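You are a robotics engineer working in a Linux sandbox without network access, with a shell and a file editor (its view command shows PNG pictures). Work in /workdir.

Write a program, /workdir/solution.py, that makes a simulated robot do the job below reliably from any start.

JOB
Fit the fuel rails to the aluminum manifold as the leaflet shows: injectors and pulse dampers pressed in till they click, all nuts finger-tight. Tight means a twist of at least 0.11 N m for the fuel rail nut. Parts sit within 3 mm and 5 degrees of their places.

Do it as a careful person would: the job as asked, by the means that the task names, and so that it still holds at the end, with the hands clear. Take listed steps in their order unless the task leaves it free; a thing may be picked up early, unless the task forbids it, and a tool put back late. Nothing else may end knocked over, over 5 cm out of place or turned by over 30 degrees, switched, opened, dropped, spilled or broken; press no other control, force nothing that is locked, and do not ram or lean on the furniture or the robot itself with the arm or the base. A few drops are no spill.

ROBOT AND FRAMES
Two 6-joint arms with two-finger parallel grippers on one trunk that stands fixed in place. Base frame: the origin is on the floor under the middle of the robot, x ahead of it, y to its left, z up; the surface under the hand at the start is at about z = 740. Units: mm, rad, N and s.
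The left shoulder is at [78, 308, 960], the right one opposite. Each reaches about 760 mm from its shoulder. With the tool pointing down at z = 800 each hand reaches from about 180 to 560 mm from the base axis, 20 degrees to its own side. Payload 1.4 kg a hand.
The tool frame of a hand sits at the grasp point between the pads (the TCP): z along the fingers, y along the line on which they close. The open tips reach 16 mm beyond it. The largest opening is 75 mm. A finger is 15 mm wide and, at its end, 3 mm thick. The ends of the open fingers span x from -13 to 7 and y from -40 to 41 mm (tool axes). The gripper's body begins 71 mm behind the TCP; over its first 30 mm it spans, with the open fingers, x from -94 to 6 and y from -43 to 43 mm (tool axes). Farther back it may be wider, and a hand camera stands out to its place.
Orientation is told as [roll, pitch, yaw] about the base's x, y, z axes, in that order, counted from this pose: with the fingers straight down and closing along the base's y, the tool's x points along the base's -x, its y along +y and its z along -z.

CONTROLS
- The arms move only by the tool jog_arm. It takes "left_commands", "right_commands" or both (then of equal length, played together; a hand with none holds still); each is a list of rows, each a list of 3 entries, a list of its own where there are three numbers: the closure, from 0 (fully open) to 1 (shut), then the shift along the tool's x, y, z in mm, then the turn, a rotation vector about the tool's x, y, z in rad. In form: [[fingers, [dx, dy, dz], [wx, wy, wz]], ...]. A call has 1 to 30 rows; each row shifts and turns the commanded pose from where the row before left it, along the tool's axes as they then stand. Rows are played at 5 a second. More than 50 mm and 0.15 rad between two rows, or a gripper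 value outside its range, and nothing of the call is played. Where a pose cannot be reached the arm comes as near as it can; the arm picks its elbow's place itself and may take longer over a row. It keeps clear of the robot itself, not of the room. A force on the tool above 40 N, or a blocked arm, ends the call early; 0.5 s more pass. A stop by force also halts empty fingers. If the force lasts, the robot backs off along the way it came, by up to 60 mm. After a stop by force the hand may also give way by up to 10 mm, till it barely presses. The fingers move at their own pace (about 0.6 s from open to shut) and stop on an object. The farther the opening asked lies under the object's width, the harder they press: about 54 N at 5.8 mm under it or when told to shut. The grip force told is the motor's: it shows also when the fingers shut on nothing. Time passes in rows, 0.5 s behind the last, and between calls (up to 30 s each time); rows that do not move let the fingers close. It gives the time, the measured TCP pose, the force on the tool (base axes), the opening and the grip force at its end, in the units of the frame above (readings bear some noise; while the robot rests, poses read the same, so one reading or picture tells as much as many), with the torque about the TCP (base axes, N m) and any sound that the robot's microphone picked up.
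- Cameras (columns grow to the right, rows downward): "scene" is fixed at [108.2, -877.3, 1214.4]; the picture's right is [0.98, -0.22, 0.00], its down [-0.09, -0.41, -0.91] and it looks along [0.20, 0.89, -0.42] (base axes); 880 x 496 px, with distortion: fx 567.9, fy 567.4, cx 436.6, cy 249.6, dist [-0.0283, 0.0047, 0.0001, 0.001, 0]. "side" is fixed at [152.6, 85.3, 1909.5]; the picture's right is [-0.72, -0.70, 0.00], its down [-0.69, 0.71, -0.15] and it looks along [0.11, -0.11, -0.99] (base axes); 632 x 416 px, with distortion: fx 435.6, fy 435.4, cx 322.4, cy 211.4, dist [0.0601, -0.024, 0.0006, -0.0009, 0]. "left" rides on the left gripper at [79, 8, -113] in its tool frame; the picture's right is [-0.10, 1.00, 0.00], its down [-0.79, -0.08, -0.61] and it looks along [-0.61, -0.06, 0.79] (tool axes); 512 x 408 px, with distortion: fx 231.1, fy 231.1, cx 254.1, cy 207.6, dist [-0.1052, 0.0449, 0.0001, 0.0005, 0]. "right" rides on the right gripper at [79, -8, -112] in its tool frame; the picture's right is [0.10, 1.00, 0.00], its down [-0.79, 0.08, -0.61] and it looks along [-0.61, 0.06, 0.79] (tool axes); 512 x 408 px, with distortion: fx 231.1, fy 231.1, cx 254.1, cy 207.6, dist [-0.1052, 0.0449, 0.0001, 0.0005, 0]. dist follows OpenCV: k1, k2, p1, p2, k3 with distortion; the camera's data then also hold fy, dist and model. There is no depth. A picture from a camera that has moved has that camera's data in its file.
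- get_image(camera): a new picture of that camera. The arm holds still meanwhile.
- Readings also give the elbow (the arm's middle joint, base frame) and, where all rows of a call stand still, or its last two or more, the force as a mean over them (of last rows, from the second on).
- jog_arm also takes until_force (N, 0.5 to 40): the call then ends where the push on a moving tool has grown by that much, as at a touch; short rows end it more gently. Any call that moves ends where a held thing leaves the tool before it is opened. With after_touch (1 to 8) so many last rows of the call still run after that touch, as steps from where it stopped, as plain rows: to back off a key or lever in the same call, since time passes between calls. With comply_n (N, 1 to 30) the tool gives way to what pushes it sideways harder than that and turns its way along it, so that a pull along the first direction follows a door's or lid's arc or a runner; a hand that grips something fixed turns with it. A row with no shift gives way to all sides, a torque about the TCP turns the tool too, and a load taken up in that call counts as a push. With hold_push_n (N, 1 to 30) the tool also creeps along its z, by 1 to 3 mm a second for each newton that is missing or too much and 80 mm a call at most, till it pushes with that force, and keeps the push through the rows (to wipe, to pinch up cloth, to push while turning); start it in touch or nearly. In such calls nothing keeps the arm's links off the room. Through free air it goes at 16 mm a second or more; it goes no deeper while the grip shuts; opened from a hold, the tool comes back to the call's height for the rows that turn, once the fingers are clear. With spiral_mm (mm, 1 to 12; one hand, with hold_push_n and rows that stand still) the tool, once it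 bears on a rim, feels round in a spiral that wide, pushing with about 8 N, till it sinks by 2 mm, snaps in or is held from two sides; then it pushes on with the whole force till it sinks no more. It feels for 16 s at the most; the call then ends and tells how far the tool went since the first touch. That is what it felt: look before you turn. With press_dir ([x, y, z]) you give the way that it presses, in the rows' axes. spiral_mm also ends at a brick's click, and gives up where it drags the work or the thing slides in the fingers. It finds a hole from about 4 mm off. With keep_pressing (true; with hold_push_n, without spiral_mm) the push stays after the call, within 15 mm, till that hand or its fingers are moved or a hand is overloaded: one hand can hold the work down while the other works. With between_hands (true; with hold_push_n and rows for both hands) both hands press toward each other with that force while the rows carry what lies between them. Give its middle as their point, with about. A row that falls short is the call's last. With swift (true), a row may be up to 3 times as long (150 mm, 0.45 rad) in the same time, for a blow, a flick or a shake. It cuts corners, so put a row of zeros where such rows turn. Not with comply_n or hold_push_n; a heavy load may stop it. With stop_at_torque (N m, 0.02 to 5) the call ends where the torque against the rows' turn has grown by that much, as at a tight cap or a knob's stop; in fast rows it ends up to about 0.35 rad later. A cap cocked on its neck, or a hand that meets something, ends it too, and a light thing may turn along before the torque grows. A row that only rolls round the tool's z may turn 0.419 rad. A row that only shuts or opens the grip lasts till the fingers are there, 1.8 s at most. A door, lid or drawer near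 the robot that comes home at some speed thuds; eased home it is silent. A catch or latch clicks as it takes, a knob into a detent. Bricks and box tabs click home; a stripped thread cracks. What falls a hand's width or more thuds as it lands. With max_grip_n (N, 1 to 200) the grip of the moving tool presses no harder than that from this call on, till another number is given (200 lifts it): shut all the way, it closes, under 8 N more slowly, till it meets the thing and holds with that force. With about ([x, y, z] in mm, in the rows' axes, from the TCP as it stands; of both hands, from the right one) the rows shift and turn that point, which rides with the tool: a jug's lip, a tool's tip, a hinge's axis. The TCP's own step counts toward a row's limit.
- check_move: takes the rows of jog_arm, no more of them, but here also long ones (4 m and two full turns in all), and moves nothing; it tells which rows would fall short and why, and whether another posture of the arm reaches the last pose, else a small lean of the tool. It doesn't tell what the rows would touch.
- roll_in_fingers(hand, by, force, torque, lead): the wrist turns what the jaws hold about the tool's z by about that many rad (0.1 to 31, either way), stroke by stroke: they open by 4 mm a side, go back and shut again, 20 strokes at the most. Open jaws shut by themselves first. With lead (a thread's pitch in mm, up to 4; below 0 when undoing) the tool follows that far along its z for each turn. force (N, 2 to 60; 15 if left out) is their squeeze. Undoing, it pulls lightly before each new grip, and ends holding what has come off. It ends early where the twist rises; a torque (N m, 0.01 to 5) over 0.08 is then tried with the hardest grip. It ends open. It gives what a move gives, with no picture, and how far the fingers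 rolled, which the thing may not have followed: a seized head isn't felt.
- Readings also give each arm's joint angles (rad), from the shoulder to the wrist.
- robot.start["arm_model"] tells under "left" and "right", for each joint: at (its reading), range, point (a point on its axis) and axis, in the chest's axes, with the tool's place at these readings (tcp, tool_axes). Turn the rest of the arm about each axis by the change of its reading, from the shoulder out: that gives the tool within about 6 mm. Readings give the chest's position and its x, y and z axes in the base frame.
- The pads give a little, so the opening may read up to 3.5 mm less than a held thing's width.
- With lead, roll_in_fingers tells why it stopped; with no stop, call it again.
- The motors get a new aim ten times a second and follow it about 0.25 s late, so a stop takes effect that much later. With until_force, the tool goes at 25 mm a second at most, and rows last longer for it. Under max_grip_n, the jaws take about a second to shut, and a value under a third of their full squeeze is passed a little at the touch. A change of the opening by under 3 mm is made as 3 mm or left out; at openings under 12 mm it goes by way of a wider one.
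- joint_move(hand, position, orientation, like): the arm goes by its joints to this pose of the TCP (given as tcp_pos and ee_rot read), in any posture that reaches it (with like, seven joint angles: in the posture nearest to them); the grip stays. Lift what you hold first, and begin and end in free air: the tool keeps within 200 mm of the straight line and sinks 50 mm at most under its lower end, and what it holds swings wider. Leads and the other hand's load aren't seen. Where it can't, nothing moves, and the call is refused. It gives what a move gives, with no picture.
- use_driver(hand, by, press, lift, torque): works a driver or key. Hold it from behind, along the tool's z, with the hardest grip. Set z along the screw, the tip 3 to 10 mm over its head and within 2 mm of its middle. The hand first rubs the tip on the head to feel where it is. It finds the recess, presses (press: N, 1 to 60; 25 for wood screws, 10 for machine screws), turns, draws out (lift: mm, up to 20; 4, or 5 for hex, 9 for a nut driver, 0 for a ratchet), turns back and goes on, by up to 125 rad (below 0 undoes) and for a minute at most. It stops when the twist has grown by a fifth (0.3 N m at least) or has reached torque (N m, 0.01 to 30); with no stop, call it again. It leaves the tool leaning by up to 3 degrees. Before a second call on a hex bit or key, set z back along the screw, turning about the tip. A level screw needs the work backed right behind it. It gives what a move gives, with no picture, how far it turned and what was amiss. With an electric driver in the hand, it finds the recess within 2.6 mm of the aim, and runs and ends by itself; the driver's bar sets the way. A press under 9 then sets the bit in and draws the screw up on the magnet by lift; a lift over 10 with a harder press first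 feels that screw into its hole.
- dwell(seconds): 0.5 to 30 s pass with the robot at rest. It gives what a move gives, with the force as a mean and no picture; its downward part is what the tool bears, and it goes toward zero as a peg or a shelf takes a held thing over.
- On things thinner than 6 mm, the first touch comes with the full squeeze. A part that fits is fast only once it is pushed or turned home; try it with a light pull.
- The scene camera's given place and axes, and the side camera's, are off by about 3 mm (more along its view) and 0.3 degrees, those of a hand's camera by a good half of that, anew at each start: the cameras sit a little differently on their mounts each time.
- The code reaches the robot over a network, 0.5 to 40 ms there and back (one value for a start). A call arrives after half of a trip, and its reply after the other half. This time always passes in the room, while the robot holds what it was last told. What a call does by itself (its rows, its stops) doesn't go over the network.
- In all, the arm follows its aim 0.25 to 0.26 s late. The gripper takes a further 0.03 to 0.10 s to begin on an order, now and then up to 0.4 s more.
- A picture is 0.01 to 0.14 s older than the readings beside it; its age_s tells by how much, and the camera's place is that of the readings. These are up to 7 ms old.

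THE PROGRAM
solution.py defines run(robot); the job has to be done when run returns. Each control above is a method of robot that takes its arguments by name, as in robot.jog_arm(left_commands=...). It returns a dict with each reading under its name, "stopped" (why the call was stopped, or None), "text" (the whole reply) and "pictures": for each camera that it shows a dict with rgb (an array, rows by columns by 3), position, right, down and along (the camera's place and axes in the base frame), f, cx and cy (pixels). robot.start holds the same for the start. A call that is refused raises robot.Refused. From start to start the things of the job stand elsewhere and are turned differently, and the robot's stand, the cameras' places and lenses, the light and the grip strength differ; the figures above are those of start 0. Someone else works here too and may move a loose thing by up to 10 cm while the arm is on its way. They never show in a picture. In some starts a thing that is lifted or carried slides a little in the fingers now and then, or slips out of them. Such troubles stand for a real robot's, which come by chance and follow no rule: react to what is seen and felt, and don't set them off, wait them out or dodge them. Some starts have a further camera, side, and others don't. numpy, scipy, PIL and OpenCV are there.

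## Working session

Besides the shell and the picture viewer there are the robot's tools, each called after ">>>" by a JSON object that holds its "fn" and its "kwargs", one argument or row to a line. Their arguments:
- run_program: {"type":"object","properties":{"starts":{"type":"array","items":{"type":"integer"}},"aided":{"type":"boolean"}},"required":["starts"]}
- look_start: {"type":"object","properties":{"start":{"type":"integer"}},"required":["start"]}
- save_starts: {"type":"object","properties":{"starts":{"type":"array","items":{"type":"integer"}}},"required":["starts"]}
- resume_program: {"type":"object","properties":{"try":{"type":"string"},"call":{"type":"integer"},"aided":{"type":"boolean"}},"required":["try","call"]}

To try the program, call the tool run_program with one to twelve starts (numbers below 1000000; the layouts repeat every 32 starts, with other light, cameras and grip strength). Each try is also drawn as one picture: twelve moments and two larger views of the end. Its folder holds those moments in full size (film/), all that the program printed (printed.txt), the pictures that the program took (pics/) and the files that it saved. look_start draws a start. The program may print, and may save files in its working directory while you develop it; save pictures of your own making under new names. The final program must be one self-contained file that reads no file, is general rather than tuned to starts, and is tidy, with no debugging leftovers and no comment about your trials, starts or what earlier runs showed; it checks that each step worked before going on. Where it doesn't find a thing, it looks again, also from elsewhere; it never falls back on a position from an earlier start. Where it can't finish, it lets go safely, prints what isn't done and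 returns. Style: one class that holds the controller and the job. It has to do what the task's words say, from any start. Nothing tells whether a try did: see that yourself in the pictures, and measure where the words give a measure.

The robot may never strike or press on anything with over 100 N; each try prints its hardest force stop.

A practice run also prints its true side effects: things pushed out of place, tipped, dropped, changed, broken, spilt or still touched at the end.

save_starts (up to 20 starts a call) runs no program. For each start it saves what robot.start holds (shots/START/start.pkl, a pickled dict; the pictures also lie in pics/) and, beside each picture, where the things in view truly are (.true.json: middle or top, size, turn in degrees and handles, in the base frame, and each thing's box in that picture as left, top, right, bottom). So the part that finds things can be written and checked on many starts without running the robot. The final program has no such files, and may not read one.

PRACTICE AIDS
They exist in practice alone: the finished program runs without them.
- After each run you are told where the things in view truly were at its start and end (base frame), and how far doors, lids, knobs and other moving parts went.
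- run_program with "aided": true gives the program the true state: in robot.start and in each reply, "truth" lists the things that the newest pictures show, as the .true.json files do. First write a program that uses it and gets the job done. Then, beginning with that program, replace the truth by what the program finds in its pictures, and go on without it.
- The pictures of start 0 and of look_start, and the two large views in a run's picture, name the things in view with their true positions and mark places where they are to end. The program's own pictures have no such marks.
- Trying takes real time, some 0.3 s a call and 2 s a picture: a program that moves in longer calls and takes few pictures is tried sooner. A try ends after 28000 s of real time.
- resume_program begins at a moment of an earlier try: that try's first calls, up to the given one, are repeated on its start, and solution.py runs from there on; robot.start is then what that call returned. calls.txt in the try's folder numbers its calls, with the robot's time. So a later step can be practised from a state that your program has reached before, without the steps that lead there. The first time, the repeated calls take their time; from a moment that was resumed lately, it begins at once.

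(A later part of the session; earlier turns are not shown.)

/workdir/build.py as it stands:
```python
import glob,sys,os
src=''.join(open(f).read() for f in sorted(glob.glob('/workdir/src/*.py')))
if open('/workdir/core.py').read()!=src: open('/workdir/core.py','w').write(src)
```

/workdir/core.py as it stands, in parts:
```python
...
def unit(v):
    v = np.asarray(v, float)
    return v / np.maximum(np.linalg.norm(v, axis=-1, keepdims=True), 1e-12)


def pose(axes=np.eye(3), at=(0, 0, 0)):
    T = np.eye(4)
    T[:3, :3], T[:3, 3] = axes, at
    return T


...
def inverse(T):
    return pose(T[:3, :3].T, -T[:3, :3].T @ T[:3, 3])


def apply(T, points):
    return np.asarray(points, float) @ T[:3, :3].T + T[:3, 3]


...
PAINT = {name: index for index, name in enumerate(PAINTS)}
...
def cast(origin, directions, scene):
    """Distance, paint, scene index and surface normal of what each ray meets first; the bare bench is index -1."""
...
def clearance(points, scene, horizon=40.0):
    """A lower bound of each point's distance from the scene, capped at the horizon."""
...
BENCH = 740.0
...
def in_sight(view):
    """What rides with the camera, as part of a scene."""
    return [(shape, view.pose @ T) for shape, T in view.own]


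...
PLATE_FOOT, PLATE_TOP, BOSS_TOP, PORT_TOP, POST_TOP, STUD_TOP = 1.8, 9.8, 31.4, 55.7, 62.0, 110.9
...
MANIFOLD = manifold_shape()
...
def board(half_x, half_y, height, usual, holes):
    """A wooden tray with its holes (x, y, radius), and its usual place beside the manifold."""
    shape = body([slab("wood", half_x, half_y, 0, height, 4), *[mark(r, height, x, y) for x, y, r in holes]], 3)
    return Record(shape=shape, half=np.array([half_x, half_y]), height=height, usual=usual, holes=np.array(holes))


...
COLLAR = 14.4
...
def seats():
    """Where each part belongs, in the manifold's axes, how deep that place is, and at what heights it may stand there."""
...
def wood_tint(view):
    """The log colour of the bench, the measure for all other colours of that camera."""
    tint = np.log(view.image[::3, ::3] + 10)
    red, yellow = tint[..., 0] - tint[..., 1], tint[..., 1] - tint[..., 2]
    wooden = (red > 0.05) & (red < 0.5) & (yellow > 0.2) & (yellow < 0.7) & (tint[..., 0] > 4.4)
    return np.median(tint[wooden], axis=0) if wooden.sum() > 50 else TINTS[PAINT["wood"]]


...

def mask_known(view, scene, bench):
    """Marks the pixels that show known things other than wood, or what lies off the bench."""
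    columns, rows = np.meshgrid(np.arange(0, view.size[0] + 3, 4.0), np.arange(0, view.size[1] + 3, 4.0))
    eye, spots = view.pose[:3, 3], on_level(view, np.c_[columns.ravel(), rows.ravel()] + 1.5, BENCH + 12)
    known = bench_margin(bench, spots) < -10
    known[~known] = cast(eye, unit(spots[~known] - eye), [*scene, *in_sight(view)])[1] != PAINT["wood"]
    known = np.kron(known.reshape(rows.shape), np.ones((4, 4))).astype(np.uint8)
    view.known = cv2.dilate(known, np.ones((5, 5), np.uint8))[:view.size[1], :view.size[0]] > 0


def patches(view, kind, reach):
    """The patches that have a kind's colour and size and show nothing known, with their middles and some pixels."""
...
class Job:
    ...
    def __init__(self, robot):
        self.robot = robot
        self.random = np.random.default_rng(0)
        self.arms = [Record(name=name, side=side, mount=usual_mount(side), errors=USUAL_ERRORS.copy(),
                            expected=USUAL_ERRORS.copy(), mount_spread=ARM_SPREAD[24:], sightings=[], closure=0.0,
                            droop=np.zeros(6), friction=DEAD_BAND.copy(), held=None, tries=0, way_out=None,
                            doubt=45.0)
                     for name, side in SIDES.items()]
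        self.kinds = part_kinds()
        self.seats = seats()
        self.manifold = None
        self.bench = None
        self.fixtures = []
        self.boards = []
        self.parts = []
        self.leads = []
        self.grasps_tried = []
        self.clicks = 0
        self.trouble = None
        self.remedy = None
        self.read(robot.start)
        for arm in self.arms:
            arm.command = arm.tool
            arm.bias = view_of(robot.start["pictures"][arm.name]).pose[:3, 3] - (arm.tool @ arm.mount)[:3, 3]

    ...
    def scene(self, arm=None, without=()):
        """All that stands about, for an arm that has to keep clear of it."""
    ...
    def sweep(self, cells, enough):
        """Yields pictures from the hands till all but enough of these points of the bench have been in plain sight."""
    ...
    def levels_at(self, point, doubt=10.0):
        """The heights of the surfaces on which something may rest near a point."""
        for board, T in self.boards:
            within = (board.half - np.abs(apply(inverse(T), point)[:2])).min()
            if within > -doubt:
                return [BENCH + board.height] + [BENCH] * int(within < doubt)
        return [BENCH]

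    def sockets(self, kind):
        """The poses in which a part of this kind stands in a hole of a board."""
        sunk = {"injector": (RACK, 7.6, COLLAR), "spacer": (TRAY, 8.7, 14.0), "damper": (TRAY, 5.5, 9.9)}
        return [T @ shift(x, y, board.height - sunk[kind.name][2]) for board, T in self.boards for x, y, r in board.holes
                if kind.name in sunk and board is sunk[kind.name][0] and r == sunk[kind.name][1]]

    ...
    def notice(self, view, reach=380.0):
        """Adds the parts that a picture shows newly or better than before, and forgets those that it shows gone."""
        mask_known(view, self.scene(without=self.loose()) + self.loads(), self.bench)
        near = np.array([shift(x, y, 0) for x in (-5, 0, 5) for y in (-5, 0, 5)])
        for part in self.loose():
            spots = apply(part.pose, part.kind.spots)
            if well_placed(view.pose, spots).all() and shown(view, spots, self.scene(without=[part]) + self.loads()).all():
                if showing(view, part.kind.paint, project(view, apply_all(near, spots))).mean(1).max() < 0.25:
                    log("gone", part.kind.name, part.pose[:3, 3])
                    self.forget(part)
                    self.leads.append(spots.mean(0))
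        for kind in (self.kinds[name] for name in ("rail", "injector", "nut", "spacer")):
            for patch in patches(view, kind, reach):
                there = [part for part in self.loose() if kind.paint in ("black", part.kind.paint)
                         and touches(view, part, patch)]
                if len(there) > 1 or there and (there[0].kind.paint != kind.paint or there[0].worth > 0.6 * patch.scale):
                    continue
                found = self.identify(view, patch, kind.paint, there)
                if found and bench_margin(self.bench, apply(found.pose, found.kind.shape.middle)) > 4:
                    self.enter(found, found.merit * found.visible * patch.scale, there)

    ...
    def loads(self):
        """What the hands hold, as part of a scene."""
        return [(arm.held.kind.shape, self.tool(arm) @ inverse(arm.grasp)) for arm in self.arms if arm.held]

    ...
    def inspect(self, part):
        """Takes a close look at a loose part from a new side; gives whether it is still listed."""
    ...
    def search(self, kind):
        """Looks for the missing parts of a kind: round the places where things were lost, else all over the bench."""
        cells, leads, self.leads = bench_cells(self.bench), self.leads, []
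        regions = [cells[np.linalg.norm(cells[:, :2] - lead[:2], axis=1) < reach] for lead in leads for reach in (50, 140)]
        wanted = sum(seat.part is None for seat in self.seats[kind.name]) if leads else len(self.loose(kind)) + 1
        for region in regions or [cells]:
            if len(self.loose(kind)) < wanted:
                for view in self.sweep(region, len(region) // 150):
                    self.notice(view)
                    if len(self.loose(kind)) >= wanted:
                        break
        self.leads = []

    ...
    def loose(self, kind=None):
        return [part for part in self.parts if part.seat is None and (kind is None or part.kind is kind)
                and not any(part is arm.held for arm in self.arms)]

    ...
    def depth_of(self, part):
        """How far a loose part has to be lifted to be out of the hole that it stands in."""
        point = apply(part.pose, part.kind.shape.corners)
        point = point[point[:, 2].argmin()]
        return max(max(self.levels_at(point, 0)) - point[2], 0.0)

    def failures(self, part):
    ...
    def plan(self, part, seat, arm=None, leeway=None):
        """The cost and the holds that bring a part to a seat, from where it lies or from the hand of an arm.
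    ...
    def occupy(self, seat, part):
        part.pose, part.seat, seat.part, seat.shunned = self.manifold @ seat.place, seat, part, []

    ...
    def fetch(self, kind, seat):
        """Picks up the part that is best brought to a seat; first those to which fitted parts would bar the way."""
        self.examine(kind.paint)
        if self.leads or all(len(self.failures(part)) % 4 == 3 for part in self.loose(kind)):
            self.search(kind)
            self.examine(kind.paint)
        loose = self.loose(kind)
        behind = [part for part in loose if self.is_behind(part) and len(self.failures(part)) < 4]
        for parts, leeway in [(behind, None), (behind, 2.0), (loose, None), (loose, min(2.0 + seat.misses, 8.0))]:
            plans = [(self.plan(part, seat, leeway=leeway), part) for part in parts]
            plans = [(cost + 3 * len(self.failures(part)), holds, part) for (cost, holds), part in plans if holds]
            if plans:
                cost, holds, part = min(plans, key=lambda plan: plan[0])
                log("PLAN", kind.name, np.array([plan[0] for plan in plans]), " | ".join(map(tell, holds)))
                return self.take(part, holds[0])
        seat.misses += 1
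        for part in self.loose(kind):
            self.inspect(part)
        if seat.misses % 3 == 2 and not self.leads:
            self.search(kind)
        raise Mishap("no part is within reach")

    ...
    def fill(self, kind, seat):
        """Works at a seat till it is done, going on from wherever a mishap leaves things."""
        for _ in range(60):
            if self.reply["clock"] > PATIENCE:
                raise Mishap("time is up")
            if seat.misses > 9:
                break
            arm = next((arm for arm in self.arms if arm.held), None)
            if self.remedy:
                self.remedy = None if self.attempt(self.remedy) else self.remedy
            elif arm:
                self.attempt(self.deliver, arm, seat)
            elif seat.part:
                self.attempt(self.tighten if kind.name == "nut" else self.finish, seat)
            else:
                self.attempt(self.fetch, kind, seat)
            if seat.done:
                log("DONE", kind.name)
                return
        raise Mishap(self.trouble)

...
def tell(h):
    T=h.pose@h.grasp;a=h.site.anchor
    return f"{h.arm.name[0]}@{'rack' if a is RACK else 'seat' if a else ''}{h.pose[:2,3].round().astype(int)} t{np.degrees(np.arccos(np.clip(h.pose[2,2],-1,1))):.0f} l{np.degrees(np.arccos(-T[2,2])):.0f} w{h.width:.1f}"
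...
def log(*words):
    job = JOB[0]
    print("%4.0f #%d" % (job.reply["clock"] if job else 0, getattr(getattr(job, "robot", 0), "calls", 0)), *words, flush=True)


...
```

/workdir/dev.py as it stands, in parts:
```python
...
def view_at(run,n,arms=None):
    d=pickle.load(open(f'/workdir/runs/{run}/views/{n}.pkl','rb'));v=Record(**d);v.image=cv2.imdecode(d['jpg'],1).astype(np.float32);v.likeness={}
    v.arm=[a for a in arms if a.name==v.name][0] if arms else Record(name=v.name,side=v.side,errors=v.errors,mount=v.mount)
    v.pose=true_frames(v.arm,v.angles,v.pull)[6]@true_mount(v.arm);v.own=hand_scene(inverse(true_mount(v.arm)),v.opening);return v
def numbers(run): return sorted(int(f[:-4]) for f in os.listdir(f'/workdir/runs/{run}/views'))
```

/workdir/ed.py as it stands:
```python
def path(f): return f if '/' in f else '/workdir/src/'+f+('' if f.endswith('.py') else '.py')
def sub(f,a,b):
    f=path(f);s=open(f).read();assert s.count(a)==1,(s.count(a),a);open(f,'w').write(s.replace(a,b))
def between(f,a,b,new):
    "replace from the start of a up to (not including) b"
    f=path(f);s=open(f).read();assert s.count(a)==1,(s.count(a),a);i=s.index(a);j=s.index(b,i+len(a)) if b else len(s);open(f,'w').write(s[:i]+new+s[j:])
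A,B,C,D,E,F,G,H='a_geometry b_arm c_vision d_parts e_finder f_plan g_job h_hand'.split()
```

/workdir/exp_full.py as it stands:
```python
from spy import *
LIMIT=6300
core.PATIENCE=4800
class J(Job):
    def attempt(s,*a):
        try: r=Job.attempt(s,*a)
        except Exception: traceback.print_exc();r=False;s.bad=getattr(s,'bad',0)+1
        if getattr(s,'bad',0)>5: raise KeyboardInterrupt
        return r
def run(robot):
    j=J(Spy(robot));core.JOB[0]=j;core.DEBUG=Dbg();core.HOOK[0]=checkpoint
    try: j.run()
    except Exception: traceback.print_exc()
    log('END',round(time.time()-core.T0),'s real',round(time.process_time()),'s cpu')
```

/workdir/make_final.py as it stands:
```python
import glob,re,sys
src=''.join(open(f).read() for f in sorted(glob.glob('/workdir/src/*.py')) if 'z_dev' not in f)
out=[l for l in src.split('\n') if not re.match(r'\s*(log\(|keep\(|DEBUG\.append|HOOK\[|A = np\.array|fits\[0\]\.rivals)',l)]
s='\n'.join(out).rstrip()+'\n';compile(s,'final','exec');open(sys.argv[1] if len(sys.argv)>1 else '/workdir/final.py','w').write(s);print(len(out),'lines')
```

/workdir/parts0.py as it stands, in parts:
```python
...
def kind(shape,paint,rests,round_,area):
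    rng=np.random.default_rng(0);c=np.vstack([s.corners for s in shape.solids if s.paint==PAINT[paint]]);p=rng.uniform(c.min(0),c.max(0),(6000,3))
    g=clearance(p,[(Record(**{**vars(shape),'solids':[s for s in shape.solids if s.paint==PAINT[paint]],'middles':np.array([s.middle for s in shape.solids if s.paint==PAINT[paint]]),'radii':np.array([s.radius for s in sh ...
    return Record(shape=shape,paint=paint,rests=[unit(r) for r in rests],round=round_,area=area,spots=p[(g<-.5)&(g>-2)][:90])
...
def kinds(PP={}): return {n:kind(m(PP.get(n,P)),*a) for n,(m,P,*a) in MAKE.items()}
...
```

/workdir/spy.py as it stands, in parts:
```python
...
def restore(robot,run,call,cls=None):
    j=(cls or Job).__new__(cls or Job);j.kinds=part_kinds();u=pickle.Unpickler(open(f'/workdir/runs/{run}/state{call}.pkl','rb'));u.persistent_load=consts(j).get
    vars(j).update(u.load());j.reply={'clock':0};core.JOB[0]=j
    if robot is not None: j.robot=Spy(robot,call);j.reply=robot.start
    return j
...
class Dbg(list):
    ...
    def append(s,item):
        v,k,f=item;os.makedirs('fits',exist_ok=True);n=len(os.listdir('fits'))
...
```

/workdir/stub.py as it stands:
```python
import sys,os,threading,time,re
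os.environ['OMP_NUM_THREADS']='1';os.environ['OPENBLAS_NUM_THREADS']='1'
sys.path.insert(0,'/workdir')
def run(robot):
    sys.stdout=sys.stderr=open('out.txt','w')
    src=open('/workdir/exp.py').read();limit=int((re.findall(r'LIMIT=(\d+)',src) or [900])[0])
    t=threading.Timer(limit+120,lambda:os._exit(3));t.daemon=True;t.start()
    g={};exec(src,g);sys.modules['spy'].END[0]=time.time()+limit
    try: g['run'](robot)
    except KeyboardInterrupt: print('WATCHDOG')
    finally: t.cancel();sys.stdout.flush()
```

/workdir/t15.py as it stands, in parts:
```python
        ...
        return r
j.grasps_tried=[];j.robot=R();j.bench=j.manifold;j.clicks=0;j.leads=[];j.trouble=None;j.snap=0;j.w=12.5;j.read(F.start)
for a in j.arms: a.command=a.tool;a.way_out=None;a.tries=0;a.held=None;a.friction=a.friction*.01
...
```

View /workdir/v/b.png

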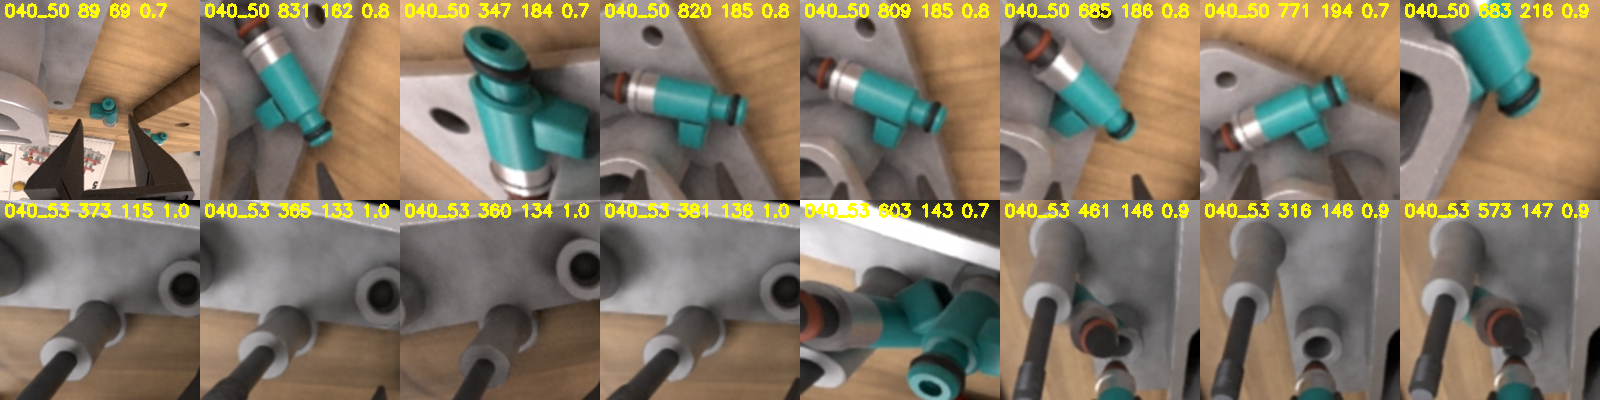

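View /workdir/v/a.png

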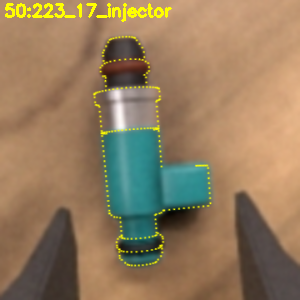

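```bash
cd /workdir; cat > p4.py <<'EOF'
from ed import *
sub(E,'''def mask_known(view, scene, bench):
    """Marks the pixels that show known things other than wood, or what lies off the bench."""''','''def mask_known(view, scene, bench, grounds):
    """Marks the pixels that show what lies off the bench, or known things in other paints than these grounds."""''')
sub(E,'''    known[~known] = cast(eye, unit(spots[~known] - eye), [*scene, *in_sight(view)])[1] != PAINT["wood"]
''','''    paints = cast(eye, unit(spots[~known] - eye), [*scene, *in_sight(view)])[1]
    known[~known] = ~np.isin(paints, [PAINT[name] for name in grounds])
''')
sub(G,"        self.grasps_tried = []\n","        self.grasps_tried = []\n        self.astray = None  # the paint of a missing part, which may have fallen onto the manifold\n")
sub(G,"""        mask_known(view, self.scene(without=self.loose()) + self.loads(), self.bench)
""","""        mask_known(view, self.scene(without=self.loose()) + self.loads(), self.bench, ["wood"] + ["alloy"] * bool(self.astray))
""")
sub(G,"""            for patch in patches(view, kind, reach):
""","""            for patch in patches(view, kind, reach) if self.astray in (None, kind.paint) else ():
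""")
between(G,"""        for board, T in self.boards:
            within =""","""    def sockets""","""        tops, levels = [(board.half, board.height, T) for board, T in self.boards], []
        tops += [((42, 128), PORT_TOP, self.manifold), ((84, 146), PLATE_TOP, self.manifold)] * bool(self.astray)
        for half, height, T in tops:
            within = (half - np.abs(apply(inverse(T), point)[:2])).min()
            levels += [BENCH + height] * int(within > -doubt)
            if within >= doubt and height < PORT_TOP:
                return levels
        return levels + [BENCH]

""")
sub(G,'''round the places where things were lost, else all over the bench."""''','''round the places where things were lost, else everywhere."""''')
sub(G,"""        for region in regions or [cells]:
""","""        plate = apply(self.manifold, [(x, y, PLATE_TOP + 8) for x in range(-75, 76, 25) for y in range(-135, 136, 15)])
        for region in regions or [plate] * bool(self.astray) + [cells]:
""")
sub(G,"for view in self.sweep(region, len(region) // 150):","for view in self.sweep(region, len(region) // (15 if region is plate else 150)):")
sub(H,"""        return max(max(self.levels_at(point, 0)) - point[2], 0.0)
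""","""        if clearance(point[None], [(MANIFOLD, self.manifold)])[0] < -3:
            return COLLAR
        return max([0.0] + [level - point[2] for level in self.levels_at(point, 0) if level - point[2] < 25])
""")
sub(H,"""        seat.misses += 1
        for part in self.loose(kind):
            self.inspect(part)
""","""        seat.misses += 1
        if not loose or seat.misses > 3:
            self.astray = kind.paint
        for part in loose:
            self.inspect(part)
""")
sub(H,"""                log("DONE", kind.name)
""","""                log("DONE", kind.name)
                self.astray = None
""")
EOF
PYTHONPATH=/workdir python3 p4.py; grep -n "mask_known" src/*.py t*.py | grep -v "^t"; sed -n '/^def bench_cells/,/^def /p;/^def apply(/,/^def /p' src/*.py | head -24
cat > t47.py <<'EOF'
from t43 import *
run='040_start50';call=min(int(re.findall(r'state(\d+)',p)[0]) for p in glob.glob(f'runs/{run}/state*.pkl'))
j=restore(None,run,call);k=j.kinds['injector'];j.parts=[p for p in j.parts if p.kind is not k];j.astray='teal';I=[]
for s in j.seats['injector'][:5]: p=Record(kind=k);j.occupy(s,p);j.parts.append(p)
base=list(j.parts);mid=lambda p:apply(p.pose,p.kind.shape.middle);core.log=lambda *a:0;best=None
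for n in [n for n in numbers(run) if n>670][::2]:
    j.parts=list(base);v=view_at(run,n,j.arms);v.wood=wood_tint(v);j.notice(v)
    for p in j.loose(k):
        print(n,mid(p).round(),p.pose[2,:3],round(p.merit,2),round(p.worth,2))
        if best is None or p.worth>best.worth: best=p
j.parts=base+[best]
for lw in (None,3,5,8):
    t=time.time();c,H=j.plan(best,j.seats['injector'][5],leeway=lw);print(lw,c,[tell(h) for h in H],round(time.time()-t))
    if H: break
EOF
timeout 280 python3 t47.py
```

```text
src/e_finder.py:37:def mask_known(view, scene, bench, grounds):
src/g_job.py:522:        mask_known(view, self.scene(without=self.loose()) + self.loads(), self.bench, ["wood"] + ["alloy"] * bool(self.astray))
def apply(T, points):
    return np.asarray(points, float) @ T[:3, :3].T + T[:3, 3]


def apply_all(poses, points):
def bench_cells(bench, pitch=25, height=24.0):
    """Points over all of the bench that lies before the arms."""
    cells = np.array([(x, y, BENCH + height) for x in range(150, 770, pitch) for y in range(-600, 601, pitch)])
    return cells[bench_margin(bench, cells) > 15]


def set_down(kind, T, spot):
671 [419. 119. 749.] [-0.12 -0.99 -0.02] 0.21 0.16
679 [416. 124. 759.] [-0.12 -0.99 -0.02] 0.55 0.47
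683 [414. 133. 751.] [-0.92  0.    0.4 ] 0.27 0.29
687 [416. 125. 759.] [-0.12 -0.99 -0.01] 0.8 0.73
692 [417. 125. 759.] [-0.12 -0.99 -0.02] 0.73 0.55
717 [416. 125. 759.] [-0.12 -0.99 -0.02] 0.53 0.42
751 [417. 124. 759.] [-0.11 -0.99 -0.02] 0.69 0.43
755 [416. 125. 759.] [-0.12 -0.99 -0.03] 0.68 0.46
759 [417. 126. 759.] [-0.12 -0.99 -0.02] 0.69 0.54
767 [416. 124. 759.] [-0.12 -0.99 -0.02] 0.54 0.39
771 [417. 125. 759.] [-0.11 -0.99 -0.02] 0.64 0.74
776 [416. 124. 759.] [-0.12 -0.99 -0.02] 0.63 0.46
780 [417. 126. 759.] [-0.12 -0.99 -0.02] 0.71 0.57
784 [415. 126. 759.] [-0.12 -0.99 -0.02] 0.55 0.47
797 [415. 127. 759.] [-0.12 -0.99 -0.02] 0.57 0.4
801 [424. 121. 752.] [-0.92  0.    0.4 ] 0.03 0.02
809 [417. 126. 759.] [-0.11 -0.99 -0.02] 0.66 0.8
814 [416. 125. 759.] [-0.12 -0.99 -0.02] 0.68 0.5
818 [416. 136. 752.] [-0.92 -0.    0.4 ] 0.29 0.25
822 [416. 125. 759.] [-0.11 -0.99 -0.02] 0.65 0.68
827 [415. 126. 759.] [-0.12 -0.99 -0.02] 0.71 0.53
831 [416. 126. 760.] [-0.11 -0.99 -0.01] 0.73 1.01
836 [416. 124. 759.] [-0.12 -0.99 -0.02] 0.64 0.49
840 [416. 126. 759.] [-0.12 -0.99 -0.02] 0.55 0.47
844 [417. 125. 759.] [-0.12 -0.99 -0.02] 0.72 0.58
None inf [] 2
3 17.200611151013756 ['l@[394 102] t91 l38 w13.7', 'l@rack[379 320] t0 l68 w13.7', 'l@rack[379 320] t0 l0 w28.9', 'l@seat[386  89] t0 l0 w28.9'] 7
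```

```bash
cd /workdir; cp stub.py solution.py; sed 's/LIMIT=6300/LIMIT=1450/' exp_full.py > exp.py; sed -i 's/^j.grasps_tried=\[\];/j.astray=None;j.grasps_tried=[];/' t15.py; python3 build.py; (timeout 100 python3 t15.py 3 2>&1 | grep -c DONE; )
```

```text
9
```

```bash
cd /workdir; ls; cat solution.py; cat exp.py; grep -n PATIENCE src/*.py
```

```text
M.pkl
__pycache__
ba0.py
brass.pkl
brass37.pkl
brass37f.pkl
brass37g.pkl
build.py
cal1.py
cal2.py
cal3.py
cal4.py
cal5.py
cal7.pkl
cal7b.pkl
core.py
crop.py
dev.py
e1.py
e2.py
e3.py
e4.py
e5.py
e6.py
e7.py
ed.py
exp.py
exp_full.py
exp_half.py
exp_lag.py
exp_right.py
fake.py
final.py
grip0.py
gripP.pkl
groups.pkl
kin0.py
lg.sh
lib.py
m.py
make_dev.py
make_final.py
man0.py
man1.py
man2.py
man32.pkl
manP.pkl
man_poses.pkl
mm.py
p1.py
p2.py
p3.py
p4.py
partP.pkl
parts0.py
pcal.py
pics
pk.py
pposes.pkl
runs
seg.sh
shots
solution.py
spy.py
src
src_ctx10
src_ctx11
src_ctx12
src_ctx5
src_ctx6
src_ctx8
src_ctx9
src_run040
start0
stub.py
t1.py
t10.py
t11.py
t12.py
t13.py
t14.py
t15.py
t16.py
t17.py
t18.py
t19.py
t2.py
t20.py
t21.py
t22.py
t23.py
t24.py
t25.py
t26.py
t27.py
t28.py
t29.py
t3.py
t30.py
t31.py
t32.py
t33.py
t34.py
t35.py
t36.py
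t37.py
t38.py
t39.py
t4.py
t40.py
t41.py
t42.py
t43.py
t44.py
t45.py
t46.py
t47.py
t5.py
t6.py
t7.py
t8.py
t9.py
tab.py
tilt.pkl
top.txt
truth.pkl
v
vw.py
yaw.pkl
import sys,os,threading,time,re
os.environ['OMP_NUM_THREADS']='1';os.environ['OPENBLAS_NUM_THREADS']='1'
sys.path.insert(0,'/workdir')
def run(robot):
    sys.stdout=sys.stderr=open('out.txt','w')
    src=open('/workdir/exp.py').read();limit=int((re.findall(r'LIMIT=(\d+)',src) or [900])[0])
    t=threading.Timer(limit+120,lambda:os._exit(3));t.daemon=True;t.start()
    g={};exec(src,g);sys.modules['spy'].END[0]=time.time()+limit
    try: g['run'](robot)
    except KeyboardInterrupt: print('WATCHDOG')
    finally: t.cancel();sys.stdout.flush()
from spy import *
LIMIT=1450
core.PATIENCE=4800
class J(Job):
    def attempt(s,*a):
        try: r=Job.attempt(s,*a)
        except Exception: traceback.print_exc();r=False;s.bad=getattr(s,'bad',0)+1
        if getattr(s,'bad',0)>5: raise KeyboardInterrupt
        return r
def run(robot):
    j=J(Spy(robot));core.JOB[0]=j;core.DEBUG=Dbg();core.HOOK[0]=checkpoint
    try: j.run()
    except Exception: traceback.print_exc()
    log('END',round(time.time()-core.T0),'s real',round(time.process_time()),'s cpu')
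src/g_job.py:8:PATIENCE = 6000.0  # seconds after which the job is given up
src/h_hand.py:695:            if self.reply["clock"] > PATIENCE:
```

```bash
cd /workdir; sed -i 's/^LIMIT=1450/LIMIT=1300/' exp.py; python3 build.py; python3 make_final.py /tmp/final_try.py; python3 -m py_compile /tmp/final_try.py && wc /tmp/final_try.py; grep -n "log(\|traceback\|HOOK\|DEBUG\|keep(" /tmp/final_try.py | head
```

```text
2592 lines
  2591  17076 137630 /tmp/final_try.py
404:TINTS = np.log(np.array(list(PAINTS.values())) + 10.0)
793:    tint = np.log(view.image[::3, ::3] + 10)
802:        tint = np.log(view.image + 10) - view.wood.astype(np.float32)
933:    tint, root = np.log(sample(view.image, pixels[None])[0] + 10), np.linalg.cholesky(TINT_METRIC + GREY / 0.2 ** 2)
980:        found.evidence = evidence(view, window, [(found.kind.shape, found.pose), *scene]) + 6 * np.log(found.merit + 0.05)
993:    tint = np.log(sample(view.image, project(view, grid)) + 10)
```

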